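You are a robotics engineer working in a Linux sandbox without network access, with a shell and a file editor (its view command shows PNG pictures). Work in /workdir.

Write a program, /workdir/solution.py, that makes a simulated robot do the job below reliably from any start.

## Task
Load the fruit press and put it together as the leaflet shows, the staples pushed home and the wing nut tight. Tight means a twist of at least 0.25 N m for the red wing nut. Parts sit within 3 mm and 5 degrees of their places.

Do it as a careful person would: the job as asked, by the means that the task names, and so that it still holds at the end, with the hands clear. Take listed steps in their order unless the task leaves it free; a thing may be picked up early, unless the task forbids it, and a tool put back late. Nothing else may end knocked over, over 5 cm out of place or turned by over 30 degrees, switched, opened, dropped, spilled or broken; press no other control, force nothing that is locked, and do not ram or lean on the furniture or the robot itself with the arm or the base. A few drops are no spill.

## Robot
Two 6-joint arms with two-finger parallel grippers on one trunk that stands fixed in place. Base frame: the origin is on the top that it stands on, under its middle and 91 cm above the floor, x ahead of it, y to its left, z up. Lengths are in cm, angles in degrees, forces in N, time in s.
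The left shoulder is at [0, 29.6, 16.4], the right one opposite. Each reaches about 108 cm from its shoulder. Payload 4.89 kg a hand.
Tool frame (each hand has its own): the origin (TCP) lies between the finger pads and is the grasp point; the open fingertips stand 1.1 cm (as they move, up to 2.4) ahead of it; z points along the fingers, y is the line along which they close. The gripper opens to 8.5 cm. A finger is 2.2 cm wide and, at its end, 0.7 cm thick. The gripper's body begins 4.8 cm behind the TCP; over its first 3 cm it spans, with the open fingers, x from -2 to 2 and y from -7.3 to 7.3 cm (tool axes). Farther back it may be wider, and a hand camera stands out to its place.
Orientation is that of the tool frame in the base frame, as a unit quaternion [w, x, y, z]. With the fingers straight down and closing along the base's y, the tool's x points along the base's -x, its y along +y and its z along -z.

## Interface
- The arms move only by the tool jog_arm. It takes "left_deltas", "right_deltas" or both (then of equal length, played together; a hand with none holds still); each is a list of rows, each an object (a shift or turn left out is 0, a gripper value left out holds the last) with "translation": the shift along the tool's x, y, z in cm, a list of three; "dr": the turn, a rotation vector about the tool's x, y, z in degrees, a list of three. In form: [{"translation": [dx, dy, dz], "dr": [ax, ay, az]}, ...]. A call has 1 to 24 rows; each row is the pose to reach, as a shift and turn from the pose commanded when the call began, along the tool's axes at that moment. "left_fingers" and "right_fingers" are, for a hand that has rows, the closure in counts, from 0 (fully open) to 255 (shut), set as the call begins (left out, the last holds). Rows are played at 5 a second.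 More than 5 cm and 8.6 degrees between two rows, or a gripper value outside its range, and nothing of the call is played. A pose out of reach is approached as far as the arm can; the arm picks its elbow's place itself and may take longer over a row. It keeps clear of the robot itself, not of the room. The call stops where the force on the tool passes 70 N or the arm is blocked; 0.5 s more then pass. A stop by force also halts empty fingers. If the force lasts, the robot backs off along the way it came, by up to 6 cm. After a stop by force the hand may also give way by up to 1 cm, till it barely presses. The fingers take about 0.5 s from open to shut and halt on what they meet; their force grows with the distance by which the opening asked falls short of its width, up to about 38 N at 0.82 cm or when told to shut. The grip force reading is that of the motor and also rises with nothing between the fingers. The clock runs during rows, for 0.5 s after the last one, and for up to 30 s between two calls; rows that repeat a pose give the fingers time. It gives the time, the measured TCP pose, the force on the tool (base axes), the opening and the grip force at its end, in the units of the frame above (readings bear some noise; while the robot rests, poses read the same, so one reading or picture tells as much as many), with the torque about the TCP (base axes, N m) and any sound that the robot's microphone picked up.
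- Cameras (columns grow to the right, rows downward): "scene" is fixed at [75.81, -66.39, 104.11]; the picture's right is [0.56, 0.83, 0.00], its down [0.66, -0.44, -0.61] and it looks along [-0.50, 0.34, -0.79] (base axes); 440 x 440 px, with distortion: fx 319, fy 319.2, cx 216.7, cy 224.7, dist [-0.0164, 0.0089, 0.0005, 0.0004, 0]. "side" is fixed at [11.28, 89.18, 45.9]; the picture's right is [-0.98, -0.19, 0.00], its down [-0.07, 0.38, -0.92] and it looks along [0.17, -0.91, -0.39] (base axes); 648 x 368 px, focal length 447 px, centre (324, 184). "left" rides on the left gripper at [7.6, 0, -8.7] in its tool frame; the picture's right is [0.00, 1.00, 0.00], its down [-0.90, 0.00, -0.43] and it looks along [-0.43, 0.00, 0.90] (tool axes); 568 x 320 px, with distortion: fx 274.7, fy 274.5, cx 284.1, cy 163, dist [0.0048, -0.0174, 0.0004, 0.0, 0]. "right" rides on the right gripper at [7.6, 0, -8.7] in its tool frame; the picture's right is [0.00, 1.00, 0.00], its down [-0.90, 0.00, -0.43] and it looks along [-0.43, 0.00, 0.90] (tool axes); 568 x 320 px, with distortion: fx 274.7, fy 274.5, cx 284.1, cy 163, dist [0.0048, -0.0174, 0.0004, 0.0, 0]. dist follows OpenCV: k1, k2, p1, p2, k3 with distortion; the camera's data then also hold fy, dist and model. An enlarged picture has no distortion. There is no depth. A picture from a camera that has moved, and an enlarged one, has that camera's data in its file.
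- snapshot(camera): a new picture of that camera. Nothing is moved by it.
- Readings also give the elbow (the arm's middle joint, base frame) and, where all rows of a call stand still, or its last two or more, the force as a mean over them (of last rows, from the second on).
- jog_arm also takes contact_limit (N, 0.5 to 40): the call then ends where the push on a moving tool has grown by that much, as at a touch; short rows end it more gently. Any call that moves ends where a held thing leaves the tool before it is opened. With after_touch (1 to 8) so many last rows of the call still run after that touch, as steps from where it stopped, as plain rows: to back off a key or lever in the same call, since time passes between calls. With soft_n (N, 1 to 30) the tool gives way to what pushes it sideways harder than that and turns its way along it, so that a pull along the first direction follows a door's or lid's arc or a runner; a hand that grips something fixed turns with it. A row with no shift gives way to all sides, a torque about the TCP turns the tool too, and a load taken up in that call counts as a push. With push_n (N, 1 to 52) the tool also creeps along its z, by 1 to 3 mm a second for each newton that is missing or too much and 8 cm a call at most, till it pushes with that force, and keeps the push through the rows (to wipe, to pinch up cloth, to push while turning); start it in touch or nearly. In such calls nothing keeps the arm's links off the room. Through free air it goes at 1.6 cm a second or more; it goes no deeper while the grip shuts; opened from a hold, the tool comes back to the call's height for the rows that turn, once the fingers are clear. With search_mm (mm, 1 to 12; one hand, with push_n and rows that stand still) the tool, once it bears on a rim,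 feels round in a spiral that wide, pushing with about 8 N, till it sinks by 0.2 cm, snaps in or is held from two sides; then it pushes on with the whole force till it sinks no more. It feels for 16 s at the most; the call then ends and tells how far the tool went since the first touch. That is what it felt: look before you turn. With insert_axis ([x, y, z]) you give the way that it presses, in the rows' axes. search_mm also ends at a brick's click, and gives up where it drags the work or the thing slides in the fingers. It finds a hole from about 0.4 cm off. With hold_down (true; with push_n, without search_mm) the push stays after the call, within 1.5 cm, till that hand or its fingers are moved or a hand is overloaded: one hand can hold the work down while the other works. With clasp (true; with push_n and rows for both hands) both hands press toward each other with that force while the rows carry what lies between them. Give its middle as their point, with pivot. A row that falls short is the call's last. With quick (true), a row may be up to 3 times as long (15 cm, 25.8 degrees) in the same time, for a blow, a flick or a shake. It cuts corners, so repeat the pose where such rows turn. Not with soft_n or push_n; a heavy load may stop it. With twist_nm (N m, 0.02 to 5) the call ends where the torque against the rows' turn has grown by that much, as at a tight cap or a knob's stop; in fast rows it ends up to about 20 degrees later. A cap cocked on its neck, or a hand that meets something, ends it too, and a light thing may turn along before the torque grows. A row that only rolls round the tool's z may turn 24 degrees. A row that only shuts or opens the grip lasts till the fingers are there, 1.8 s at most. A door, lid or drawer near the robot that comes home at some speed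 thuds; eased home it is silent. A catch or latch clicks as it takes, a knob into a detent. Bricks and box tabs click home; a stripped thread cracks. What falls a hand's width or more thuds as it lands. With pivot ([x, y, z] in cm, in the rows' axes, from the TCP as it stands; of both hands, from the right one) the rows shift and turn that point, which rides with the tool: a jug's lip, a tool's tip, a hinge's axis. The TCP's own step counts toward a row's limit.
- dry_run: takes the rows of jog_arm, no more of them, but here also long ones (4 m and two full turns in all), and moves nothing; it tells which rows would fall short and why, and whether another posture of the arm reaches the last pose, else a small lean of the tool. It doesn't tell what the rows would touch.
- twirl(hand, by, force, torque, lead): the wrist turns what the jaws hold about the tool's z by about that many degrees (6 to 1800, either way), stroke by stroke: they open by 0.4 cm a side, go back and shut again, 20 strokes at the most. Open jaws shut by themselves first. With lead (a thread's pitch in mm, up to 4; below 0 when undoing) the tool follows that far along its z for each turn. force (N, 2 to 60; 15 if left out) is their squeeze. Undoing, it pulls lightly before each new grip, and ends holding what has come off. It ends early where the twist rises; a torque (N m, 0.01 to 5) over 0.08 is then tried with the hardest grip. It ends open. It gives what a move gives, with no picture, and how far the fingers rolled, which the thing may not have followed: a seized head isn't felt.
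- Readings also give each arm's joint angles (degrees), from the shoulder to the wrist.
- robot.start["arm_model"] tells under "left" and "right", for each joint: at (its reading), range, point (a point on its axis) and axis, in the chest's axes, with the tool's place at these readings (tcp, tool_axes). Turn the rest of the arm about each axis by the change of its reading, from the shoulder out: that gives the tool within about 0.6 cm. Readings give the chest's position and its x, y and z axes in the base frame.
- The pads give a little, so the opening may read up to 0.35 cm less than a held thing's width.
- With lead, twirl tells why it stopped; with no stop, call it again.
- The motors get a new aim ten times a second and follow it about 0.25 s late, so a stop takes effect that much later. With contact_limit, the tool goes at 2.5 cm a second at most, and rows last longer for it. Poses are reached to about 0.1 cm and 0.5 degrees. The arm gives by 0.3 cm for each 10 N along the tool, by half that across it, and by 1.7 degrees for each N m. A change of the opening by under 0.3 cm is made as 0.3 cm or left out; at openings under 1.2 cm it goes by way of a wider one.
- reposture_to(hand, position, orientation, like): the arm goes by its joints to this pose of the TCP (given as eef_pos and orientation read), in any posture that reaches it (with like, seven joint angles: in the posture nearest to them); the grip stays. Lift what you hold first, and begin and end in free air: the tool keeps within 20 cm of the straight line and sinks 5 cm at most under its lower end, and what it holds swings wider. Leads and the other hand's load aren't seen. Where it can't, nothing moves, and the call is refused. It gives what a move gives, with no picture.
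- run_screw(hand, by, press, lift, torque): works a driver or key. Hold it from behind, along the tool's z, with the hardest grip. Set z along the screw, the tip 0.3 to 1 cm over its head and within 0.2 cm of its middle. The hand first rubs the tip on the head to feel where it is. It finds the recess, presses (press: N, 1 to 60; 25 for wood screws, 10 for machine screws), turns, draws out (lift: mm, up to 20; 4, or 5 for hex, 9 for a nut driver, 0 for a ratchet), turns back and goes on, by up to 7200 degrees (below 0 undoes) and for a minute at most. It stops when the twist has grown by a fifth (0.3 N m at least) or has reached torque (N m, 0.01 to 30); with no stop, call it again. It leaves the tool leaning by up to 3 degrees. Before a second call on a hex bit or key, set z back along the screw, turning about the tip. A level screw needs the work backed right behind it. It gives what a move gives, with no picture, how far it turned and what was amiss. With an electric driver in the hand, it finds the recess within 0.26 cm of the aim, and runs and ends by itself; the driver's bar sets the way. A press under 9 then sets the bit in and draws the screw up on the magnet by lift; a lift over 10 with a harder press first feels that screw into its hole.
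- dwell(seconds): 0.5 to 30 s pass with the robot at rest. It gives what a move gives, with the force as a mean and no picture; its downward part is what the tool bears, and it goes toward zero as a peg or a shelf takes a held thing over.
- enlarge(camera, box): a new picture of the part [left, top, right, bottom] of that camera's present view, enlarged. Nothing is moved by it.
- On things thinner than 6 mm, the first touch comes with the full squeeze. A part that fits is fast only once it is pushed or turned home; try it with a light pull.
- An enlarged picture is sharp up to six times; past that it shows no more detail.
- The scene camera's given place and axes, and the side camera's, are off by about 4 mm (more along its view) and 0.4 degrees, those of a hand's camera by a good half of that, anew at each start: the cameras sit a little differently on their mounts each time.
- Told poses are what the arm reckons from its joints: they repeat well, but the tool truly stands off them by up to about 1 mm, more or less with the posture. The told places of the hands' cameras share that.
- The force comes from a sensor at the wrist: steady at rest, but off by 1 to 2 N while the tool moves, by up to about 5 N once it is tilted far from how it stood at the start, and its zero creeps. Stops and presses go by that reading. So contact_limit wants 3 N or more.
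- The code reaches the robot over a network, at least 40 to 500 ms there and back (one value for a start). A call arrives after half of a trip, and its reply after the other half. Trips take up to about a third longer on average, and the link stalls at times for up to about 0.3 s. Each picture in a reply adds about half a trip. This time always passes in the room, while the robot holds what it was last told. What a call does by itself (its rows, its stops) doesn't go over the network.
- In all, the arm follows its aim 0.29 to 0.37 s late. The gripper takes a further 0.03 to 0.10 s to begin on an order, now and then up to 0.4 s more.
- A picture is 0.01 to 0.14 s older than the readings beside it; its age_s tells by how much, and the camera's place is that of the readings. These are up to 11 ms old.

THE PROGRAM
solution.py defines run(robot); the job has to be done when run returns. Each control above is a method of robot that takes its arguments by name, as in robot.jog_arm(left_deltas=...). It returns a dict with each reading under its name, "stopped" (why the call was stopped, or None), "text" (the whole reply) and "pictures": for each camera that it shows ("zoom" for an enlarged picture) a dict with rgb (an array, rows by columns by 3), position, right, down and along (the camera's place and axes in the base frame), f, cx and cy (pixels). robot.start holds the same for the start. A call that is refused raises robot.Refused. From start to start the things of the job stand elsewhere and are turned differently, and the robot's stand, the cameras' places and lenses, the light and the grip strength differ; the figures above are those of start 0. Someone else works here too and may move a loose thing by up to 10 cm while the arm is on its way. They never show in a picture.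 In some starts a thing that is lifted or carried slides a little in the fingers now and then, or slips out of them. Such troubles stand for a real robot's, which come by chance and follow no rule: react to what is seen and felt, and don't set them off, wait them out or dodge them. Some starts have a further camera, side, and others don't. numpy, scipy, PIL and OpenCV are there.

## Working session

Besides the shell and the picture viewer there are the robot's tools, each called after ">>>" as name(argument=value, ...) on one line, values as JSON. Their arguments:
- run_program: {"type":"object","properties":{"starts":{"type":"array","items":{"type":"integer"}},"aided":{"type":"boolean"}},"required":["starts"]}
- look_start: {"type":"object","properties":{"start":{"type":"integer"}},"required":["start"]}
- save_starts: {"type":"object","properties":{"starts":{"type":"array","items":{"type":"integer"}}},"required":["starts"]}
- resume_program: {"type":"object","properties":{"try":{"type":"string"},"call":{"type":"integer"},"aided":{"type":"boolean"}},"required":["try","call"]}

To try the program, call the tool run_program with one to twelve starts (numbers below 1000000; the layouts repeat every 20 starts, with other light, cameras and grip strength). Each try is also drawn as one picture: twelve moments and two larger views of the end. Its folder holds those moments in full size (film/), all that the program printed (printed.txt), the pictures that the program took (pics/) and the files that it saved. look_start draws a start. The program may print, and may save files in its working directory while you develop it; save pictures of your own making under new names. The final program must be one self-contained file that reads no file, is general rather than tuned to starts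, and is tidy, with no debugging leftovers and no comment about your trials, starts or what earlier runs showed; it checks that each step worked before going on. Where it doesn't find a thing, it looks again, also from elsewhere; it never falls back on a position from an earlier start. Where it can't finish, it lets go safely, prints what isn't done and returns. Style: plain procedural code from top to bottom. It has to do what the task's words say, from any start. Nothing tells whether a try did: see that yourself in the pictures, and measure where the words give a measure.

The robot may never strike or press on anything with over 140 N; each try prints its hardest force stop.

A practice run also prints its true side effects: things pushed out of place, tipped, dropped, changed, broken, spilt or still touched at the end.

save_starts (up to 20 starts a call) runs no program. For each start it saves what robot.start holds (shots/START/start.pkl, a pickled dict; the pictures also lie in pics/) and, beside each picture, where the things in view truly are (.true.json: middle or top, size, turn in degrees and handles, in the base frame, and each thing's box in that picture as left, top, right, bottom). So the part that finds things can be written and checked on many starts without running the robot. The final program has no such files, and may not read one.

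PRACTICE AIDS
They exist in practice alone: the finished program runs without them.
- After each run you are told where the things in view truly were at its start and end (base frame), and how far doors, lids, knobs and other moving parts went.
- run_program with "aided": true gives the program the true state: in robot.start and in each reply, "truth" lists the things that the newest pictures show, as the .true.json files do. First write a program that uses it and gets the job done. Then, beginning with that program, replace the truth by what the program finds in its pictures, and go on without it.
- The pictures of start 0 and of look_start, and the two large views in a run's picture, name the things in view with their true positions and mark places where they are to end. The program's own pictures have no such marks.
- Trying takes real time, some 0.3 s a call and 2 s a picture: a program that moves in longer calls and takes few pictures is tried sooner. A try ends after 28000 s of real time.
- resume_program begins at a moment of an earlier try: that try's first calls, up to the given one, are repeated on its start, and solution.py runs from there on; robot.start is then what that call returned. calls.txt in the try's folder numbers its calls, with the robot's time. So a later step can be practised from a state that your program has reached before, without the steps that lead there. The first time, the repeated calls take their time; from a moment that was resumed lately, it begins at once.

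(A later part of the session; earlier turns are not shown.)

```bash
cd /workdir; cat src/55_looking.py
```

```text
# ---------------------------------------------------------------- looking

# Where the left camera aims for the survey, and the heading from which it looks; mirrored for the right one.
STATIONS = [(22, 26, -90), (46, 26, -90), (40, 14, -30), (16, 14, -30), (46, 20, 90), (22, 20, 90), (34, 40, 110), (34, 32, 150)]

# Changes of pose after which a kind looks much the same, though it isn't.
TWINS = {'half': [flip @ turn(z=21.75 * staves) for flip in (turn(), shift(z=WALL_TOP) @ turn(y=180)) for staves in (0, 1, -1, 2, -2)][1:],
         'block': [turned_about(turn(), (0, 0, 1.2), (0, 90, 0))]}
FIXED = np.full(6, 0.001)
FAIR, GOOD = 0.42, 0.6


def begin(robot):
    noted(robot.start)
    READING.update(lens={}, tried=[])
    for hand in SIDE:
        shot = robot.start['pictures'][hand]
        READING['lens'][hand] = {'f': shot['f'], 'centre': np.array([shot['cx'], shot['cy']]), 'size': np.array(shot['rgb'].shape[1::-1])}
        SHOULDER[hand] = np.array(robot.start['arm_model'][hand]['point'][0]) + READING['chest position']


def shape_of(name):
    return SHAPES[THINGS[name]['kind']]


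def middle_of(name):
    return moved(THINGS[name]['pose'], shape_of(name)['middle'])


def points_of(name):
    return moved(THINGS[name]['pose'], shape_of(name)['edges'][:, :3])


def solids_but(name):
    return solids_of(obstacles(name))


def aimed(point, distance, yaw, lean):
    """The tool pose whose camera sees the point from a distance, looking towards yaw and leaning from the vertical."""
    tool = turn(z=yaw) @ turn(y=33 - lean) @ DOWN
    sight = (turn(z=yaw) @ turn(y=-lean))[:3, :3] @ (0, 0, -distance)
    return shift(*point - sight - (tool @ CAMERA)[:3, 3]) @ tool


def robot_solids(hand, joints):
    """The solids of the robot that may come before this hand's camera."""
    other, cube = OTHER[hand], solid(arc(1.05, count=8), -0.9, 0.9)
    balls = np.vstack([*arm_balls(hand, joints)[:2], *arm_balls(other, joints_now(other))])
    arms = [np.c_[cube[:, :3], cube[:, 3] * ball[3] - cube[:, :3] @ ball[:3]] for ball in balls]
    return arms + solids_of([(gripper_shape(gap_now(other)), tool_pose(other))])


def blockers_now(hand):
    return robot_solids(hand, joints_now(hand)) + solids_of([(gripper_shape(gap_now(hand)), tool_pose(hand))])[:-1]


def wide_picture(robot, hand):
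    """The whole view of a hand's camera, with a mask of where the robot is out of the way."""
    view = view_of(robot.snapshot(camera=hand)['pictures'][hand], hand, blockers_now(hand))
    camera, size = camera_of(view), view['rgb'].shape[1::-1]
    pixels = np.dstack(np.meshgrid(*[np.arange(4, count, 8) for count in size]))
    rays = np.dstack([(pixels - view['centre']) / view['f'], np.ones(pixels.shape[:2])]).reshape(-1, 3) @ camera[:3, :3].T
    ends = camera[:3, 3] + rays * (camera[2, 3] / np.maximum(-rays[:, 2:], 0.2))
    free = ~hidden(ends, camera[:3, 3], view['blockers'] + POLE['solids']).reshape(pixels.shape[:2])
    view['free'] = cv2.erode(cv2.resize(free.astype(np.float32), size), np.ones((7, 7)))
    return view


def picture(robot, hand, points, margin=1.5):
    """A view from the hand's camera, enlarged to the points with a margin (cm) around them."""
    lens = READING['lens'][hand]
    local = moved(inv(tool_pose(hand) @ CAMERA @ MOUNT[hand]), points)
    depth = np.maximum(local[:, 2:], 3)
    pixels, spare = local[:, :2] / depth * lens['f'] + lens['centre'], margin * lens['f'] / np.median(depth)
    low, high = np.clip(pixels.min(0) - spare, 0, lens['size']), np.clip(pixels.max(0) + spare, 0, lens['size'])
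    size = lens['size'] * np.clip(((high - low) / lens['size']).max(), 1 / 6, 1)
    corner = np.clip((low + high - size) / 2, 0, lens['size'] - size)
    if size[0] > 0.92 * lens['size'][0]:
        return wide_picture(robot, hand)
    box = np.r_[corner, corner + size].round().astype(int).tolist()
    return view_of(robot.enlarge(camera=hand, box=box)['pictures']['zoom'], hand, blockers_now(hand))


def take_viewpoint(robot, hand, points, distance, eyes=(), lean=35, hiding=(), keep_from=()):
    """Takes the hand's camera to where it sees the points, from another side than the given eyes; tells whether it could.

    hiding are solids that shouldn't come between; keep_from are joint angles that the other arm is yet to take.
    """
    middle, things, options = (points.min(0) + points.max(0)) / 2, obstacles() + [(LOW_AIR, np.eye(4))], []
    for yaw in range(-180, 180, 20):
        for steeper, farther in ((0, 0), (12, 0), (24, 0), (0, 8), (16, 8)):
            tool = aimed(middle, distance + farther, yaw, lean - steeper)
            joints, eye = joints_for(hand, tool), (tool @ CAMERA)[:3, 3]
            if allowed(joints, 5):
                apart = 1.3 * min([0.9] + [norm(np.cross(unit(eye - middle), unit(other - middle))) for other in eyes])
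                options.append((apart - steeper / 120 - farther / 60 - np.abs(joints - joints_now(hand)).max() / 900, tool, joints))
    best = None
    for merit, tool, joints in sorted(options, key=lambda option: -option[0]):
        if best and merit < best[0]:
            break
        if room_at(hand, joints, OPEN, things) > 2 and all(body_room(hand, joints, OPEN, other) > 2 for other in keep_from):
            eye, some = (tool @ CAMERA)[:3, 3], points[::len(points) // 20 + 1]
            merit -= 1.5 * hidden(some, eye, list(hiding) + robot_solids(hand, joints)).mean()
            if (not best or merit > best[0]) and route(hand, tool, OPEN):
                best = merit, tool
    if best:
        travel(robot, hand, best[1], OPEN)
    return best is not None


def views_around(robot, hand, name, count, distance):
    views = []
    while len(views) < count and take_viewpoint(robot, hand, points_of(name), distance, [camera_of(view)[:3, 3] for view in views],
                                                hiding=solids_but(name)):
        views.append(picture(robot, hand, points_of(name)))
    return views


def set_pan(pose):
    """Notes where the pan stands, and with it all that is on it."""
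    for thing in THINGS.values():
        if 'seat' in thing:
            thing['pose'] = pose @ inv(THINGS['pan']['pose']) @ thing['pose']
    THINGS['pan']['pose'] = pose


def best_fit(name, views, starts, slack=LOOSE, spans=SPANS, axes=np.eye(3), shape=None):
    """The fit from the first starting pose, unless one from another is clearly better."""
    blockers = solids_but(name)
    fits = [fitted(shape or shape_of(name), pose, views, blockers, slack, spans, axes) for pose in starts]
    return max(fits, key=lambda fit: fit[1] * (1.02 if fit is fits[0] else 1))


def searched_fit(name, views, start):
    """The best fit from around the starting pose; where that is poor, from many others farther off."""
    dice, middle, twins = np.random.default_rng(0), shape_of(name)['middle'], TWINS.get(THINGS[name]['kind'], [])
    pose, score = best_fit(name, views, [start] + [turned_about(start, moved(start, middle), (*xy, 0)) for xy in arc(9, count=4)])
    for spread in (0.3, 0.6, 1.0, 1.5):
        others = [shift(*dice.normal(size=3) * 1.2 * spread) @ turned_about(pose, moved(pose, middle), dice.normal(size=3) * 12 * spread)
                  for pose in ([pose] * 6 if spread < 0.5 else [start, pose] * 10)]
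        pose, score = best_fit(name, views, [pose] + others)
        if twins and 'felt' not in THINGS[name]:
            pose, score = best_fit(name, views, [pose] + [pose @ twin for twin in twins])
        if score > GOOD:
            break
    return pose, score


def colour_match(volume, kind, pose):
    cells = ((upper_edges(SHAPES[kind], pose, 40)[1] - (*CORNER, 0)) / (CELL, CELL, LAYER)).round().astype(int) + (RIM, RIM, 0)
    i, j, layer = np.clip(cells, 0, np.array(volume.shape)[[2, 3, 0]] - 1).T
    return volume[layer, BINS + 1 + list(COLOURS).index(KINDS[kind][1]), i, j].mean() / 255


def stands_free(kind, pose):
    """Whether a thing could lie so: on the table or a board, and in no other thing."""
    others = [(shape_of(name), thing['pose']) for name, thing in THINGS.items() if thing['kind'] != 'holder']
    lowest = moved(pose, SHAPES[kind]['edges'][:, :3])[:, 2].min()
    apart = all(norm(moved(pose, SHAPES[kind]['middle']) - middle_of(name)) > 0.5 * SHAPES[kind]['reach'] + 1
                for name, thing in THINGS.items() if thing['kind'] == kind)
    return apart and -0.6 < lowest < 2.7 and distance_between(SHAPES[kind], pose, others + [(POLE, np.eye(4))]) > -0.5


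def blank_out(volume, name):
    """Takes the cues that a thing accounts for out of the volume."""
    points, mask = points_of(name), np.zeros(volume.shape[2:], np.uint8)
    cells = ((points[:, :2] - CORNER) / CELL + RIM).round().astype(np.int32)[:, ::-1]
    kind = THINGS[name]['kind']
    if kind in ('board', 'half'):
        mask[tuple(np.clip(cells[:, ::-1], 0, np.array(mask.shape) - 1).T)] = 1
        mask = cv2.dilate(mask, np.ones((3, 3)))
    else:
        cv2.fillConvexPoly(mask, cv2.convexHull(cells), 1)
    volume[:int(points[:, 2].max() / LAYER) + 2, :BINS + 1, mask > 0] //= 2 if kind == 'board' else 8


def locate(volume, views, kind, former, effort):
    """Adds to the known things those of this kind that the views show; former are the poses at which they were last seen."""
    names = [name for name in ([kind] if KINDS[kind][0] == 1 else [kind + ' 1', kind + ' 2']) if name not in THINGS]
    shape, blockers, fits = SHAPES[kind], solids_but(None), []
    slack = LOOSE if kind in TASK else LEVEL
    rests = KINDS[kind][4][:4 if effort else 2 if kind == 'half' else 1] if names else []
    count = (10 if kind in ('half', 'block', 'staple') else 5) + 3 * effort
    for group in [group for rest in rests for group in likely_poses(volume, kind, count, rest)] + [[pose] for pose in former]:
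        near = [view for view in views if in_picture(view, projected(view, moved(group[0], shape['middle']))[0], -4 * shape['reach'])]
        for spans in ((0.8, 0.5, 0.35), (0.5, 0.35, 0.3)):
            pose, score = max((fitted(shape, pose, near, blockers, slack, spans) for pose in group), key=lambda fit: fit[1])
            group = [pose] + [pose @ twin for twin in TWINS.get(kind, []) if score > 0.14]
        fits.append((score * (0.3 + 0.7 * colour_match(volume, kind, pose)), pose))
    for score, pose in sorted(fits, key=lambda fit: -fit[0]):
        if names and score > 0.12 and stands_free(kind, pose):
            THINGS[names[0]] = {'kind': kind, 'pose': pose, 'score': score}
            blank_out(volume, names.pop(0))


def leaflet_in(views):
    """The pose of the leaflet, which stands somewhere behind the press."""
    behind, blockers, views = shift(*THINGS['pan']['pose'][:3, 3]), solids_but(None), [{**view, 'slopes': {}} for view in views]
    fits = [fitted(SHAPES['leaflet'], behind @ shift(x, y) @ turn(z=-90), views, blockers, LEVEL, (2.2, 2.2, 2.2, 0.8, 0.7, 0.5, 0.5, 0.4))
            for x in range(20, 42, 3) for y in range(-12, 13, 2)]
    return max(fits, key=lambda fit: fit[1])[0]


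def pan_in(views):
    """The pan's pose from wide views: first its rim, then the way that its spout points."""
    shape = SHAPES['pan']
    rough = [fitted(shape, group[0], views, slack=LEVEL) for group in likely_poses(cue_volume(views), 'pan', 3, turn())]
    pose = max(rough, key=lambda fit: fit[1])[0]
    edges = shape['edges']
    spout = {**shape, 'edges': edges[edges[:, 1] < -11]}
    pose = max((pose @ turn(z=yaw) for yaw in range(0, 360, 2)), key=lambda pose: fitted(spout, pose, views, (), FIXED, (0.35,))[1])
    pose, score = fitted(shape, pose, views, solids_but('pan'), LEVEL)
    if score < 0.1:
        raise Trouble('the pan is not to be seen')
    return pose


def sweep(robot, offset):
    """Wide views of the whole table from both hands, which keep well above whatever may be on it."""
    views = []
    for hand in sorted(SIDE, key=lambda hand: -tool_pose(hand)[2, 3]) if THINGS else []:
        park(robot, hand)
    THINGS['unseen'] = {'kind': 'unseen', 'pose': np.eye(4)}
    try:
        for hand in SIDE:
            park(robot, OTHER[hand])
            for x, y, yaw in STATIONS:
                poses = route(hand, aimed(np.array([x, -SIDE[hand] * y, 0]), 44, -SIDE[hand] * (yaw - offset), 30), OPEN)
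                if poses:
                    play(robot, hand, poses + poses[-1:] * 2, OPEN)
                    views.append(wide_picture(robot, hand))
    finally:
        del THINGS['unseen']
    return views


def calibrate(robot, views):
    """Fits the mounts of both cameras, and the pan's pose, to views of the pan from all round."""
    close = []
    for hand in ('right', 'left'):
        park(robot, OTHER[hand])
        close += views_around(robot, hand, 'pan', 5, 32)
    for _ in range(2):
        set_pan(fitted(SHAPES['pan'], THINGS['pan']['pose'], views + close, solids_but('pan'), LEVEL, calibrate=True)[0])


def take_stock(views, effort=0):
    """Finds in wide views all that isn't on the press; with more effort also what lies in unusual ways."""
    former = [THINGS.pop(name) for name, thing in list(THINGS.items()) if name != 'pan' and 'seat' not in thing]
    THINGS['leaflet'] = {'kind': 'leaflet', 'pose': leaflet_in(views)}
    volume = cue_volume(views)
    blank_out(volume, 'pan')
    blank_out(volume, 'leaflet')
    for kind in list(KINDS)[1:]:
        locate(volume, views, kind, [thing['pose'] for thing in former if thing['kind'] == kind], effort)
    for name, thing in list(THINGS.items()):
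        if thing['kind'] == 'staple' and 'seat' not in thing and tilt_of(thing['pose']) < 20:
            THINGS['holder of ' + name] = {'kind': 'holder', 'pose': thing['pose']}


def survey(robot, round_number):
    """Looks over the whole table; each round from a little elsewhere."""
    views = sweep(robot, (0, 15, -12)[round_number % 3])
    pose = pan_in(views)
    THINGS.setdefault('pan', {'kind': 'pan', 'pose': pose})
    set_pan(pose)
    if 'calibrated' not in READING:
        set_pan(fitted(SHAPES['pan'], pose, views, slack=LEVEL, calibrate=True)[0])
        take_stock(views)
        calibrate(robot, views)
        READING['calibrated'] = True
    take_stock(views, min(round_number, 5))


def examine(robot, name):
    """Measures a thing's pose from close by; gives the views."""
    thing, views = THINGS[name], []
    for hand in sorted(SIDE, key=lambda hand: abs(norm(middle_of(name)[:2] - SHOULDER[hand][:2]) - 36)):
        if len(views) < 2:
            park(robot, OTHER[hand])
            views += views_around(robot, hand, name, 2 - len(views), 28)
    pose, score = searched_fit(name, views, thing['pose'])
    if score < FAIR:
        thing.pop('seat', None)
        raise Trouble('the %s is not where it was seen' % name)
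    thing['pose'], thing['score'] = pose, score
    return views
```

```bash
cd /workdir; cat src/60_planning.py
```

```text
# ---------------------------------------------------------------- planning grasps

PARKINGS = (60, 110, 160, 20)
HOVER = SPINDLE_TOP + 2.5
PASSING = 11.0

# In the leaflet's order: each kind's seats in the press frame, and the height above its seat from which it is set down.
TASK = {
    'bag': ([turn(z=yaw) @ shift(z=FLOOR) for yaw in (0, 180)], 1.0),
    'half': ([turn(z=yaw) @ shift(z=FLOOR) for yaw in (0, 180)], 1.2),
    'staple': ([shift(x, 0, FLOOR + LUG_TOP - PIN_LENGTH) for x in (LUG_X, -LUG_X)], 2.9),
    'moon': ([turn(z=yaw) @ shift(z=9.2) for yaw in (0, 180)], 4.6),
    'block': ([shift(x, 0, 12.0) for x in (2.33, -2.33)], 1.2),
    'plate': ([shift(z=14.4)], 5.3),
    'washer': ([shift(z=16.8)], 2.9),
    'nut': ([shift(z=17.2)], 2.5),
}


def pinches(point, closing, pointing, width, tilts, cost=0.0, bite=0.0):
    """Grasps whose fingertips reach as far as the point, tilted about a line along which they close, that bite behind it."""
    grasps, closing, pointing = [], np.array(closing, float), np.array(pointing, float)
    for tilt in sorted({sign * tilt for tilt in tilts for sign in (1, -1)}):
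        along = moved(turn(*tilt * closing), pointing)
        tip = point - 1.1 * abs(np.sin(np.radians(tilt))) * pointing + bite * (along - (along @ pointing) * pointing)
        for across in (closing, -closing):
            grasps.append({'pose': frame(np.c_[np.cross(across, along), across, along], tip - fingertip(width) * along),
                           'width': width, 'cost': cost + abs(tilt) / 150})
    return grasps


def grasps_of(kind):
    """The grasps by which a kind is brought to its seat, and those by which it is picked up where it lies otherwise."""
    x_axis, y_axis, z_axis = np.eye(3)
    grasps = []
    if kind == 'bag':
        for x in (0, 1.9, -1.9, 2.2, -2.2):
            far = np.sqrt(5.72 ** 2 - max(abs(x) - 1.1, 0) ** 2)
            grasps += pinches((x, (far + 1.02) / 2, 1.6), y_axis, -z_axis, far - 1.02, (0, 15, 20, 25, 30, 45), abs(x) / 10)
        for x in (0, 2.0, -2.0):
            grasps += pinches((x, 3.6, 2.6), z_axis, y_axis, 5.2, (0, 35), 0.2) + pinches((x, 2.6, 2.6), z_axis, -y_axis, 5.2, (0, 35), 0.2)
    if kind == 'half':
        for angle in np.linspace(13.9, 166.1, 8):
            outward, cost = moved(turn(z=angle), x_axis), abs(angle - 90) / 120
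            grasps += pinches(6.5 * outward + (0, 0, 5.9), outward, -z_axis, 0.8, (0, 20, 25, 30, 35, 45, 55, 65), cost, 1.3)
            grasps += pinches(6.5 * outward + (0, 0, 2.6), outward, z_axis, 0.8, (0, 30, 55), cost + 0.3, 1.3)
    if kind == 'staple':
        grasps += pinches((0, 0, 3.55), x_axis, -z_axis, 1.0, (0, 15, 25, 35, 45), 0, 0.5)
        grasps += pinches((0, 0, 2.9), y_axis, -z_axis, 3.6, (0, 20, 45), 0.9)
        for side in (1, -1):
            grasps += pinches((0.38 * side, 0, 3.0), y_axis, side * x_axis, 3.6, (0, 30, 45), 1.0)
    if kind == 'moon':
        for x in np.arange(-2, 2.1, 0.5):
            grasps += pinches((x, 3.17, 1.42), y_axis, -z_axis, 1.35, (0, 20, 25, 30, 35, 40), abs(x) / 20)
        grasps += pinches((0, 3.45, 0.25), y_axis, -z_axis, 5.1, (0, 30), 0.3) + pinches((0, 3.45, 0.8), y_axis, z_axis, 5.1, (0, 20), 0.3)
        grasps += pinches((0, 4.2, 0.6), z_axis, -y_axis, 1.17, (0, 30), 0.3)
    if kind == 'block':
        for roll, width, height in ((0, 2.2, 2.4), (90, 2.4, 2.2), (180, 2.2, 2.4), (270, 2.4, 2.2)):
            closing, pointing = moved(turn(y=roll), [x_axis, -z_axis])
            for y in (0, 2.3, -2.3, 2.8, -2.8):
                grasps += pinches((0, y, 1.2) + (height / 2 - 0.35) * pointing, closing, pointing, width, (0, 10, 20, 45), abs(y) / 20)
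                grasps += pinches((0, y, 1.2) - 0.25 * pointing, closing, pointing, width, (0, 20, 35), 0.7 + abs(y) / 10)
    for yaw in range(0, 360, 20) if kind in ('plate', 'washer') else []:
        outward, closing = moved(turn(z=yaw), [x_axis, y_axis])
        if kind == 'plate':
            grasps += pinches(2.6 * outward + (0, 0, 0.4), z_axis, -outward, 0.8, (0,), 0.3)
            grasps += pinches(2.8 * outward + (0, 0, 1.3), closing, z_axis, 7.95, (0,), 0.3)
        if kind == 'plate' and yaw < 180:
            grasps += pinches((0, 0, 1.0), closing, -z_axis, 3.4, (0, 20, 35))
        if kind == 'washer' and yaw < 180:
            grasps += pinches((0, 0, -0.3), closing, -z_axis, 3.6, (0, 20, 35)) + pinches((0, 0, 0.1), closing, -z_axis, 3.6, (0,), 0.8)
    for side in (1, -1) if kind == 'nut' else []:
        flats = moved(turn(z=22.5 * side), y_axis)
        grasps += pinches((0, 0, 0.8), flats, -z_axis, 3.33, (0, 25, 40))
        grasps += pinches((3.8 * side, 0, 2.7), y_axis, z_axis, 1.4, (0, 30), 0.3)
        for pointing in (y_axis, -y_axis):
            grasps += pinches((3.8 * side, 0, 2.1) + 0.6 * pointing, z_axis, pointing, 1.78, (0, 30, 50), 0.3)
    return grasps


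def likes_of(kind):
    """The changes of pose that leave a kind looking and fitting the same."""
    middle = SHAPES[kind]['middle']
    yaws = {'staple': 180, 'block': 180, 'plate': 30, 'washer': 30, 'nut': 30}.get(kind, 360)
    flips = (0, 180) if kind in ('bag', 'block', 'washer') else (0,)
    return [turn(z=yaw) @ turned_about(np.eye(4), middle, (0, flip, 0)) for yaw in range(0, 360, yaws) for flip in flips]


def way_in(tool):
    """The poses from which the tool comes in to a grasp: high up, and a little way back along the fingers."""
    back = tool @ shift(z=-6)
    return shift(z=max(0, 13.5 - back[2, 3])) @ back, back


def lifted(pose, kind, height):
    """The pose of a thing when it is raised until its lowest point is at least at that height."""
    return shift(z=max(2.0, height - moved(pose, SHAPES[kind]['edges'][:, :3])[:, 2].min())) @ pose


def entry(kind, tool):
    """The poses, from its seat, by which a part comes in when the tool holds it so: tight fits go in tipped, one side first."""
    if kind == 'half':
        tipped = turned_about(np.eye(4), (0, WALL_OUTER, 0), (-5.5, 0, 0))
        return [shift(0, -0.15, 1.2) @ tipped, shift(0, -0.15, 0.1) @ tipped, shift(0, 0.25, 0.1) @ tipped, shift(0, 0.25, 0.15)]
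    if kind == 'moon':
        side = -np.sign(tool[0, 2])
        return [shift(x * side, -0.04, z) @ turn(y=12 * side) for x, z in ((-0.35, 5.1), (-0.35, 3.8), (-0.05, 3.2), (0.03, 1.6))] + [shift(z=1.2)]
    return []


def release_gap(grasp):
    return grasp['width'] + 0.6


def openings(name, pose, grasps, things):
    """The grasps that have room among these things, each with its opening and merit."""
    kind, found = THINGS[name]['kind'], []
    for grasp in grasps:
        tool = pose @ grasp['pose']
        for spare in (1.8, 1.0) if hand_room(tool, grasp['width'], things) > 0.05 else []:
            room = min(hand_room(tool, grasp['width'] + spare, things + [(SHAPES[kind], pose)]) + 0.05,
                       hand_room(tool @ shift(z=-2), grasp['width'] + spare, things) - 0.05)
            if room > 0.15:
                merit = min(room, 0.5) + spare / 4 - grasp['cost'] - 0.3 * READING['tried'].count((kind, grasp['number']))
                found.append({**grasp, 'opening': min(grasp['width'] + spare, OPEN), 'merit': merit})
                break
    return sorted(found, key=lambda grasp: -grasp['merit'])


def takeable(name, pose):
    from_above = [grasp for grasp in GRASPS[THINGS[name]['kind']] if (pose @ grasp['pose'])[2, 2] < -0.35]
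    return openings(name, pose, from_above, obstacles(name))


def placings(name, grasps, goals):
    """The pairs of grasp and goal that leave the gripper room to let go, with their merits, the best first."""
    things, options = obstacles(name), []
    for goal in goals:
        steepest = -0.99 if THINGS[name]['kind'] == 'nut' and goal[2, 3] > FLOOR else -0.35
        for grasp in grasps:
            tool = goal @ grasp['pose']
            room = hand_room(tool, release_gap(grasp), things) if tool[2, 2] < steepest else -1
            if room > 0.05:
                options.append((grasp['merit'] + 1.5 * min(room, 0.5) + 0.5 * min(room, 1.1), grasp, goal))
    return sorted(options, key=lambda option: -option[0])


def reach_room(hand, tools, gap, things, parkings=PARKINGS):
    """The parking of the other arm that leaves this one room at all these tool poses, and that room."""
    ways, best = [joints_for(hand, tool) for tool in tools], (None, -9.0)
    for parking in parkings if all(map(allowed, ways)) else []:
        room = min(arm_room(hand, joints, gap, things, parked_joints(OTHER[hand], parking)) for joints in ways)
        if room > best[1] + 0.3:
            best = parking, room
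        if room > 1.5:
            break
    return best


def room_to_take(name, pose, hand, grasp):
    tool = pose @ grasp['pose']
    return reach_room(hand, [tool, *way_in(tool), lifted(pose, THINGS[name]['kind'], 11) @ grasp['pose']], grasp['opening'], obstacles(name))


def room_to_place(name, goal, hand, grasp, parkings=PARKINGS):
    kind, tool = THINGS[name]['kind'], goal @ grasp['pose']
    tools = [tool, way_in(tool)[0], lifted(goal, kind, HOVER if goal[2, 3] >= FLOOR - 0.1 else 11) @ grasp['pose']]
    tools += [goal @ step @ grasp['pose'] for step in entry(kind, grasp['pose'])[-2:-1]]
    return reach_room(hand, tools, release_gap(grasp), obstacles(name), parkings)


def plan_move(name, pose, grasps, goals):
    """The best way to bring a thing from its pose to one of the goals by one of the grasps, or None."""
    taking, best = {}, None
    for merit, grasp, goal in placings(name, grasps, goals):
        if best and merit < best['merit'] + 0.02:
            break
        for hand in SIDE:
            if (hand, grasp['number']) not in taking:
                taking[hand, grasp['number']] = room_to_take(name, pose, hand, grasp)
            parking, room = taking[hand, grasp['number']]
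            if room > 0.4:
                room = min(room, room_to_place(name, goal, hand, grasp, (parking,))[1])
            crossings = int(SIDE[hand] * (pose @ grasp['pose'])[1, 3] > 10) + int(SIDE[hand] * (goal @ grasp['pose'])[1, 2] < -0.2)
            total = merit - 0.2 * max(2 - room, 0) - 0.1 * crossings
            if room > 0.4 and (not best or total > best['merit']):
                best = {'hand': hand, 'grasp': grasp, 'goal': goal, 'parking': parking, 'merit': total}
    return best


def meeting_pose(name, hand, giving, taking, waiting):
    """A pose in mid-air at which this hand can hold a thing by one grasp while the other hand comes to take it by another, or None."""
    dice, things, taker, best = np.random.default_rng(0), obstacles(name) + [(LOW_AIR, np.eye(4))], OTHER[hand], (None, 1.0)
    for axes in Rotation.random(1500, dice).as_matrix():
        pose = frame(axes, dice.uniform((28, -30, 22), (52, 30, 42))) @ shift(*-shape_of(name)['middle'])
        tools = [pose @ grasp['pose'] @ shift(z=-back) for back in (0, PASSING) for grasp in (giving, taking)]
        if max(tools[0][2, 2], tools[1][2, 2]) > 0.25 or not allowed(joints_for(hand, tools[0]), 12):
            continue
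        ways = [joints_for(which, tool) for which, tool in zip((hand, taker) * 2, tools)]
        if all(allowed(joints, 12) for joints in ways):
            room = min(arm_room(taker, ways[3], taking['opening'], things, ways[0], other_gap=giving['width']),
                       arm_room(hand, ways[2], release_gap(giving), things, ways[1], other_gap=taking['width']),
                       arm_room(hand, ways[0], giving['width'], things, parked_joints(taker, waiting)),
                       hand_room(tools[0], OPEN, things, (shape_of(name), inv(giving['pose']))), hand_room(tools[3], OPEN, things))
            meet = min(body_room(taker, ways[1], taking['opening'], ways[0], giving['width']),
                       body_room(hand, ways[0], release_gap(giving), ways[1], taking['width']))
            merit = room + 0.1 * min(norm(pose[:2, 3] - THINGS['pan']['pose'][:2, 3]), 20) - pose[2, 3] / 50
            if meet > 0.3 and room > 1.5 and merit > best[1]:
                best = pose, merit
    return best[0]


def plan_passing(name, hand, giving, goals, waiting):
    """How the other hand, parked at waiting, can take a thing from this one in mid-air so that it reaches one of the goals; or None."""
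    afloat, misses = shift(z=100), set()
    giver = [(gripper_shape(giving['width']), afloat @ giving['pose'])]
    grasps = [grasp for grasp in GRASPS[THINGS[name]['kind']] if any((goal @ grasp['pose'])[2, 2] < -0.35 for goal in goals)]
    for _, grasp, goal in placings(name, openings(name, afloat, grasps, giver), goals):
        pairs = [(giving['pose'] @ shift(z=-max(back, 0)), grasp['pose'] @ shift(z=min(back, 0))) for back in (0, 2, -2, 5, -5)]
        if grasp['number'] in misses or any(distance_between(gripper_shape(release_gap(giving)), first, [(gripper_shape(grasp['opening']), second)]) < 0.5
                                            for first, second in pairs):
            continue
        parking, room = room_to_place(name, goal, OTHER[hand], grasp)
        meeting = meeting_pose(name, hand, giving, grasp, waiting) if room > 0.4 else None
        if meeting is not None:
            return {'hand': OTHER[hand], 'grasp': grasp, 'goal': goal, 'parking': parking, 'meeting': meeting}
        misses |= {grasp['number']} if room > 0.4 else set()
        if len(misses) > 5:
            break
    return None


def plan_handover(name, grasps, goals):
    """A move that only picks a thing up, by a grasp from which the other hand can take it on to one of the goals; or None."""
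    for grasp in grasps:
        for hand in SIDE:
            parking, room = room_to_take(name, THINGS[name]['pose'], hand, grasp)
            if room > 0.4 and plan_passing(name, hand, grasp, goals, parking):
                return {'hand': hand, 'grasp': grasp, 'goal': None, 'parking': parking}
    return None


def free_spots(name):
    """Places on the table and the boards where there is room for a thing, the roomiest first."""
    boards = [thing['pose'] for thing in THINGS.values() if thing['kind'] == 'board']
    others = np.vstack([points_of(other) for other, thing in THINGS.items() if other != name and thing['kind'] != 'board'])
    radius, spots = {'half': 7.5, 'bag': 6.0, 'moon': 6.0}.get(THINGS[name]['kind'], 4.5), []
    for x in np.arange(18, 54, 2.0):
        for y in np.arange(-44, 45, 2.0):
            inset = max([-depth_outside(SHAPES['board']['solids'][0][:-2], moved(inv(board), (x, y, 0))) for board in boards] + [-99])
            room = min(norm(others[:, :2] - (x, y), axis=1).min(), norm(THINGS['pan']['pose'][:2, 3] - (x, y)) - PAN_RADIUS,
                       *[norm(SHOULDER[hand][:2] - (x, y)) - 18 for hand in SIDE])
            if abs(inset) > radius and room > radius + 1:
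                spots.append((min(room, radius + 6) - 0.02 * norm(middle_of(name)[:2] - (x, y)), (x, y, BOARD_TOP * (inset > 0))))
    chosen = []
    for _, spot in sorted(spots, reverse=True):
        if all(norm(np.subtract(spot, other)) > 7 for other in chosen):
            chosen.append(spot)
    return chosen[:5]


def standing(name, rests=()):
    """For each free spot and each way in which a thing may be left lying there, its poses."""
    shape, kind = shape_of(name), THINGS[name]['kind']
    usual = [turn(y=90), turn(y=-90)] if kind == 'staple' else [turn(), turn(y=180)] if kind in ('bag', 'block') else [turn()]
    for spot in free_spots(name):
        for rest in rests or usual:
            pose = rest @ shift(*-shape['middle'])
            pose = shift(z=-moved(pose, shape['edges'][:, :3])[:, 2].min()) @ pose
            poses = [shift(*spot) @ turn(z=yaw) @ pose for yaw in range(0, 360, 30)]
            yield [pose for pose in poses if distance_between(shape, shift(z=0.6) @ pose, obstacles(name)) > 0.5]


def plan_detour(name, grasps, goals):
    """A move that leaves a thing where it can be taken anew in a way that reaches one of the goals, or None."""
    for poses in standing(name) if THINGS[name]['kind'] not in ('staple', 'washer') else []:
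        for _ in range(3):
            move = plan_move(name, THINGS[name]['pose'], grasps, poses)
            if move is None:
                break
            if plan_move(name, move['goal'], takeable(name, move['goal']), goals):
                return move
            poses = [pose for pose in poses if pose is not move['goal']]
    return None


GRASPS = {kind: [{**grasp, 'number': number} for number, grasp in enumerate(grasps_of(kind))] for kind in TASK}
```

```bash
cd /workdir; cat src/70_handling.py
```

```text
# ---------------------------------------------------------------- taking and setting down

IN_HAND = np.array([0.3, 0.05, 0.3, 0.7, 2, 0.7])
NUDGED = np.array([1, 1, 0.001, 0.01, 0.01, 0.5])
ANCHOR = np.array([0.2, 0.2, 0.1, 0.001, 0.001, 0.001])

# How far a seated part may seem off: sideways, in height, in its turn and in its lean. The spindle centres the last three.
LIMITS = {'bag': (0.22, 0.3, 3, 3.5), 'half': (0.24, 0.24, 3, 2), 'staple': (0.28, 0.3, 4.3, 6), 'moon': (0.24, 0.3, 3.5, 3),
          'block': (0.22, 0.3, 3, 3.5), 'plate': (0.5, 0.3, 90, 4), 'washer': (0.5, 0.35, 90, 7), 'nut': (0.5, 0.35, 90, 6)}
# What the task allows; it has to do where a kind has given trouble more than once.
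TOLERANCE = (0.3, 0.3, 5, 5)
TROUBLES = []


def holds(hand):
    return hand in HELD and gap_now(hand) > max(0.2, HELD[hand]['grasp']['width'] - 0.8)


def held_name(hand):
    if not holds(hand):
        raise Trouble('the %s has slipped out' % HELD[hand]['name'])
    return HELD[hand]['name']


def tool_for(hand, pose):
    return pose @ inv(HELD[hand]['pose'])


def measure_held(hand, views):
    """Finds how the thing sits in the fingers."""
    name, tool = held_name(hand), tool_pose(hand)
    pose, pads = THINGS[name]['pose'], moved(tool, (0, 0, 1))
    starts, slack = [pose] + [turned_about(pose, pads, angle * tool[:3, 1]) for angle in (-8, 8, -18, 18)], IN_HAND
    if THINGS[name]['kind'] == 'half':
        starts, slack = starts + [pose @ turn(z=yaw) for yaw in (-4, 4, -8, 8)], IN_HAND * (1.5, 3, 1.5, 3, 1.5, 4)
    pose, score = best_fit(name, views, starts, slack, SPANS, tool[:3, :3])
    starts = [pose] + [shift(*tool[:3, :3] @ (x, 0, z)) @ pose for x, z in arc(0.5, count=6)]
    pose, score = best_fit(name, views, starts, slack, SPANS[2:], tool[:3, :3])
    if score < 0.8 * FAIR:
        raise Trouble('the %s is not to be seen in the fingers' % name)
    THINGS[name]['pose'], HELD[hand]['pose'] = pose, inv(tool) @ pose


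def look_at_held(robot, hand):
    measure_held(hand, [picture(robot, hand, points_of(held_name(hand)), 2.5)])


def ease(robot, hand, goal, what, limit=8):
    """Moves straight and slowly to a pose that should be reached without a touch."""
    if glide(robot, hand, goal, 1.0, contact_limit=limit):
        raise Trouble('the %s hand was stopped %s' % (hand, what))


def touch_down(robot, hand, goal, past=0.0, limit=5):
    """Lowers the tool to the goal, or that much past it, unless it bears on something; gives how far above the goal it ends."""
    near = shift(z=0.7) @ goal
    if tool_pose(hand)[2, 3] < near[2, 3] + 0.3 or not glide(robot, hand, near, 0.4, contact_limit=limit):
        glide(robot, hand, shift(z=-past) @ goal, 0.11, contact_limit=limit)
    return tool_pose(hand)[2, 3] - goal[2, 3]


def close_on(robot, hand, name, grasp, origin):
    """Shuts the fingers on a thing; opens them again unless they meet it as they should."""
    thing = THINGS[name]
    miss = abs(set_fingers(robot, hand, 0) - grasp['width'])
    if miss > (0.11 if thing['kind'] == 'block' else 0.6):
        set_fingers(robot, hand, grasp['opening'])
        if miss < 0.3:
            thing.update(pose=thing['pose'] @ TWINS['block'][0], felt=True)
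            raise Setback('the %s lies on another side than it seemed' % name)
        raise Trouble('the fingers did not close on the %s as they should' % name)
    HELD[hand] = {'name': name, 'grasp': grasp, 'pose': inv(tool_pose(hand)) @ thing['pose'], 'origin': origin}


def grip(robot, name, move, views):
    """Takes hold of a thing where it lies, and sees how the fingers have it."""
    hand, grasp, thing = move['hand'], move['grasp'], THINGS[name]
    READING['tried'].append((thing['kind'], grasp['number']))
    park(robot, OTHER[hand], move['parking'])
    travel(robot, hand, way_in(thing['pose'] @ grasp['pose'])[0], grasp['opening'])
    view = picture(robot, hand, points_of(name))
    if best_fit(name, [view], [thing['pose']], 0.1 * LOOSE, SPANS[2:])[1] < 0.5 * thing['score']:
        READING['tried'].pop()
        raise Trouble('the %s has been moved' % name)
    thing['pose'] = best_fit(name, views + [view], [thing['pose']], spans=SPANS[3:])[0]
    tool = thing['pose'] @ grasp['pose']
    ease(robot, hand, way_in(tool)[1], 'above the ' + name)
    ease(robot, hand, tool, 'on its way to the ' + name)
    close_on(robot, hand, name, grasp, thing['pose'])
    try:
        look_at_held(robot, hand)
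    except Trouble:
        del HELD[hand]
        set_fingers(robot, hand, grasp['opening'])
        raise
    READING['tried'].pop()


def hand_over(robot, hand, goals, waiting):
    """Passes the held thing to the other hand in mid-air; gives the move by which that hand brings it to one of the goals."""
    name, taker, held = held_name(hand), OTHER[hand], HELD[hand]
    move = plan_passing(name, hand, {**held['grasp'], 'pose': inv(held['pose'])}, goals, waiting)
    if not move:
        raise Setback('the other hand cannot take the %s over' % name)
    grasp, thing = move['grasp'], THINGS[name]
    travel(robot, hand, tool_for(hand, move['meeting']))
    look_at_held(robot, hand)
    travel(robot, taker, thing['pose'] @ grasp['pose'] @ shift(z=-PASSING), grasp['opening'])
    views = [picture(robot, which, points_of(held_name(hand))) for which in (hand, taker)]
    measure_held(hand, views)
    thing['pose'] = pose = best_fit(name, views[1:], [thing['pose']], 0.04 * LOOSE, SPANS[2:])[0]
    leaving = taker
    try:
        ease(robot, taker, pose @ grasp['pose'], 'on its way to the ' + name)
        close_on(robot, taker, name, grasp, held['origin'])
        HELD[taker]['pose'], leaving = inv(tool_pose(taker)) @ pose, hand
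        del HELD[hand]
        set_fingers(robot, hand, release_gap(held['grasp']) + 0.3)
    finally:
        glide(robot, leaving, tool_pose(leaving) @ shift(z=-PASSING), 1.5)
    look_at_held(robot, taker)
    park(robot, hand, move['parking'])
    return move


def raise_held(robot, hand):
    """Lifts the held thing clear of all around it."""
    name = held_name(hand)
    pose, height = THINGS[name]['pose'], HOVER if over_press(name) else 11
    THINGS[name].pop('seat', None)
    ease(robot, hand, shift(z=3) @ tool_pose(hand), 'lifting the ' + name, 25)
    goal = tool_for(hand, lifted(pose, THINGS[name]['kind'], height))
    if goal[2, 3] > tool_pose(hand)[2, 3]:
        glide(robot, hand, goal, 1.0 if over_press(name) else 3.0)
    look_at_held(robot, hand)


def let_go(robot, hand):
    """Opens the fingers a little and draws them back."""
    gap = release_gap(HELD[hand]['grasp'])
    held_name(hand)
    del HELD[hand]
    set_fingers(robot, hand, gap)
    withdraw(robot, hand)


def withdraw(robot, hand):
    high, back = way_in(tool_pose(hand))
    play(robot, hand, line(tool_pose(hand), back, 1.0) + line(back, high, 2.0) + [high])


def set_down(robot, hand, goal):
    """Leaves the held thing on the table or a board."""
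    name = held_name(hand)
    travel(robot, hand, tool_for(hand, lifted(goal, THINGS[name]['kind'], 11)))
    look_at_held(robot, hand)
    touch_down(robot, hand, tool_for(hand, goal), 0.3)
    let_go(robot, hand)


# ---------------------------------------------------------------- seating parts on the press

def on_press(name):
    return inv(THINGS['pan']['pose']) @ THINGS[name]['pose']


def over_press(name):
    return norm(points_of(name)[:, :2] - THINGS['pan']['pose'][:2, 3], axis=1).min() < PAN_RADIUS - 0.5


def seated(kind):
    return [name for name, thing in THINGS.items() if thing['kind'] == kind and thing.get('seat') is not None]


def misfit(name, seat):
    """How far a part is from a seat: sideways, in height, in its turn and in its lean."""
    kind, pose, middle = THINGS[name]['kind'], on_press(name), shape_of(name)['middle']
    vector = min((rotation_vector(pose @ inv(seat @ like)) for like in likes_of(kind)), key=norm)
    way = moved(pose, middle) - moved(seat, middle)
    return np.array([norm(way[:2]), abs(way[2]), abs(vector[2]), norm(vector[:2])])


def sits_well(name, seat, share=1.0):
    """Whether a part is as near to a seat as it should be; with a share, that much nearer sideways and in its turn."""
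    kind = THINGS[name]['kind']
    limits = np.maximum(LIMITS[kind], TOLERANCE if TROUBLES.count(kind) > 1 else 0)
    return (misfit(name, seat) < limits * (share, 1, share, 1)).all()


def aim_for(kind, place):
    """Where exactly to bring a part: staples and half-moon boards go by how the basket stands."""
    halves = [on_press(name) for name in seated('half')]
    if kind == 'staple':
        lugs = np.vstack([moved(half, [(-LUG_X, LUG_Y, LUG_TOP), (LUG_X, LUG_Y, LUG_TOP)]) for half in halves])
        first, second = lugs[lugs[:, 0] * place[0, 3] > 0]
        yaw = wrapped(np.degrees(np.arctan2(*(second - first)[1::-1])) - 90, 180)
        return shift(*(first + second)[:2] / 2, place[2, 3]) @ turn(z=0.6 * yaw) @ frame(place[:3, :3])
    if kind == 'moon':
        half = max(halves, key=lambda half: half[1, 1] * place[1, 1])
        return shift(half[0, 3], 0.5 * half[1, 3]) @ place
    return place


def watch(robot, hand, name, places):
    """Brings the other hand's camera to where it sees a part at these places in the press frame; gives the hands that watch."""
    poses = [THINGS['pan']['pose'] @ place for place in places]
    tools = [tool_for(hand, pose) for pose in poses]
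    ways = [joints_for(hand, tool) for tool in tools + [way_in(tools[-1])[0]]]
    if any(joints is None for joints in ways):
        raise Trouble('the %s arm cannot bring the %s to its seat as it holds it' % (hand, name))
    hiding = solids_but(name) + solids_of([(gripper_shape(gap_now(hand)), tools[1])])
    points = np.vstack([moved(pose, shape_of(name)['edges'][:, :3]) for pose in poses[:2]])
    came = take_viewpoint(robot, OTHER[hand], points, 34, [(tools[1] @ CAMERA)[:3, 3]], 58, hiding, ways)
    return [hand, OTHER[hand]] if came else [hand]


def anchors_in(views):
    """Measures the press anew, as the first view shows it; gives for each camera the shift that makes it see the press just there."""
    press = joined(SHAPES['pan'], *[placed(on_press(name), SHAPES['half']) for name in seated('half')])
    pose, score = best_fit('pan', views, [THINGS['pan']['pose']], NUDGED, shape=press)
    if score < 0.6 * FAIR:
        raise Trouble('the pan is not where it was seen')
    starts = [pose] + [shift(*xy) @ pose for xy in arc(0.2, count=4)]
    fits = [best_fit('pan', [view], starts, ANCHOR, SPANS[2:], shape=press)[0] for view in views]
    set_pan(shift(*(fits[0] - pose)[:2, 3]) @ pose)
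    return {view['hand']: THINGS['pan']['pose'] @ inv(fit) for view, fit in zip(views, fits)}


def sight_pan(robot, hands):
    """Looks at the press with these hands' cameras, and gives their anchors. The basket may shift until it is locked."""
    views = [picture(robot, hand, points_of('pan'), 0.7) for hand in hands]
    anchors = anchors_in(views)
    views = [{**view, 'told': anchors[view['hand']] @ view['told']} for view in views]
    for name in seated('half') if not seated('moon') else []:
        THINGS[name]['pose'] = best_fit(name, views, [THINGS[name]['pose']], 0.1 * LOOSE, SPANS[3:])[0]
    return anchors


def anchored_views(robot, anchors, name):
    views = [picture(robot, hand, points_of(name)) for hand in anchors]
    return [{**view, 'told': anchors[view['hand']] @ view['told']} for view in views]


def bring_to_seat(robot, hand, place):
    """Carries the held part over its seat and lowers it there; gives the hands whose cameras watch."""
    name = held_name(hand)
    kind = THINGS[name]['kind']
    outward = unit(moved(place, shape_of(name)['middle']) * (1, 1, 0)) * (kind in ('bag', 'half', 'moon', 'block'))
    aside = shift(*0.5 * outward + (0, 0, TASK[kind][1])) @ place
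    high = lifted(aside, kind, HOVER)

    def tool_at(pose):
        return tool_for(hand, THINGS['pan']['pose'] @ pose)

    def measure():
        measure_held(hand, anchored_views(robot, anchors, held_name(hand)))

    travel(robot, hand, tool_at(high))
    hands = watch(robot, hand, held_name(hand), [high, aside, place])
    anchors = sight_pan(robot, hands)
    measure()
    if hand_room(tool_at(place), gap_now(hand) + 0.4, obstacles(name)) < -0.05:
        raise Setback('the %s has turned too far in the fingers' % name)
    glide(robot, hand, tool_at(high))
    ease(robot, hand, tool_at(aside), 'lowering the ' + name)
    anchors = sight_pan(robot, hands)
    measure()
    for offset in [(0, 0), (0, 0), *arc(0.15, count=4)]:
        aim = aim_for(kind, place)
        way = [shift(*offset) @ aim @ step for step in entry(kind, inv(HELD[hand]['pose']))] or [shift(*offset, TASK[kind][1]) @ aim]
        ease(robot, hand, tool_at(way[0]), 'over the seat of the ' + name)
        rows = [pose for a, b in zip(way, way[1:]) for pose in line(tool_at(a), tool_at(b), 0.25, 2)]
        if not play(robot, hand, rows, contact_limit=6):
            left = touch_down(robot, hand, tool_at(aim if rows or kind in ('bag', 'block') else shift(*offset) @ aim))
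            if kind == 'nut' and left < 1.6:
                return hands
            if kind == 'staple' and push_staple(robot, hand, tool_at(aim)):
                slide(robot, hand, tool_at(frame(place[:3, :3], on_press(name)[:3, 3])))
                return hands
            measure()
            if kind not in ('nut', 'staple') and sits_well(name, aim, 0.7):
                if kind == 'half':
                    slide(robot, hand, tool_at(aim))
                return hands
        glide(robot, hand, shift(z=max(tool_at(way[0])[2, 3] - tool_pose(hand)[2, 3], 0.3)) @ tool_pose(hand), 0.7)
        measure()
    raise Trouble('the %s does not go down to its seat' % name)


def slide(robot, hand, goal):
    """Sets the held part right on its seat, without lifting it."""
    goal = shift(z=tool_pose(hand)[2, 3] - goal[2, 3]) @ goal
    play(robot, hand, line(tool_pose(hand), goal, 0.1, 1.5) + [goal], contact_limit=6)


def push_staple(robot, hand, goal):
    """Pushes the held staple into the lugs, feeling for their holes if it bears on them; tells whether it went home."""
    if tool_pose(hand)[2, 3] > goal[2, 3] + PIN_LENGTH - 0.3:
        play(robot, hand, [tool_pose(hand)] * 3, push_n=10, search_mm=3, insert_axis=(-tool_pose(hand)[2, :3]).tolist())
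        held_name(hand)
    if tool_pose(hand)[2, 3] < goal[2, 3] + PIN_LENGTH - 0.3:
        glide(robot, hand, shift(z=goal[2, 3] - 0.7 - tool_pose(hand)[2, 3]) @ tool_pose(hand), 0.12, contact_limit=12)
    return tool_pose(hand)[2, 3] < goal[2, 3] + 0.25


def check_seat(robot, anchors, name):
    """Measures a part that lies on the press, and notes it as seated if it sits well."""
    thing, seats = THINGS[name], TASK[THINGS[name]['kind']][0]
    thing['seat'] = None
    pose, score = searched_fit(name, anchored_views(robot, anchors, name), thing['pose'])
    if score < FAIR:
        raise Setback('the %s is not to be seen on its seat' % name)
    thing.update(pose=pose, score=score)
    seat = min(range(len(seats)), key=lambda seat: misfit(name, seats[seat])[0])
    if not sits_well(name, seats[seat]):
        raise Setback('the %s does not sit well' % name)
    thing['seat'] = seat
```

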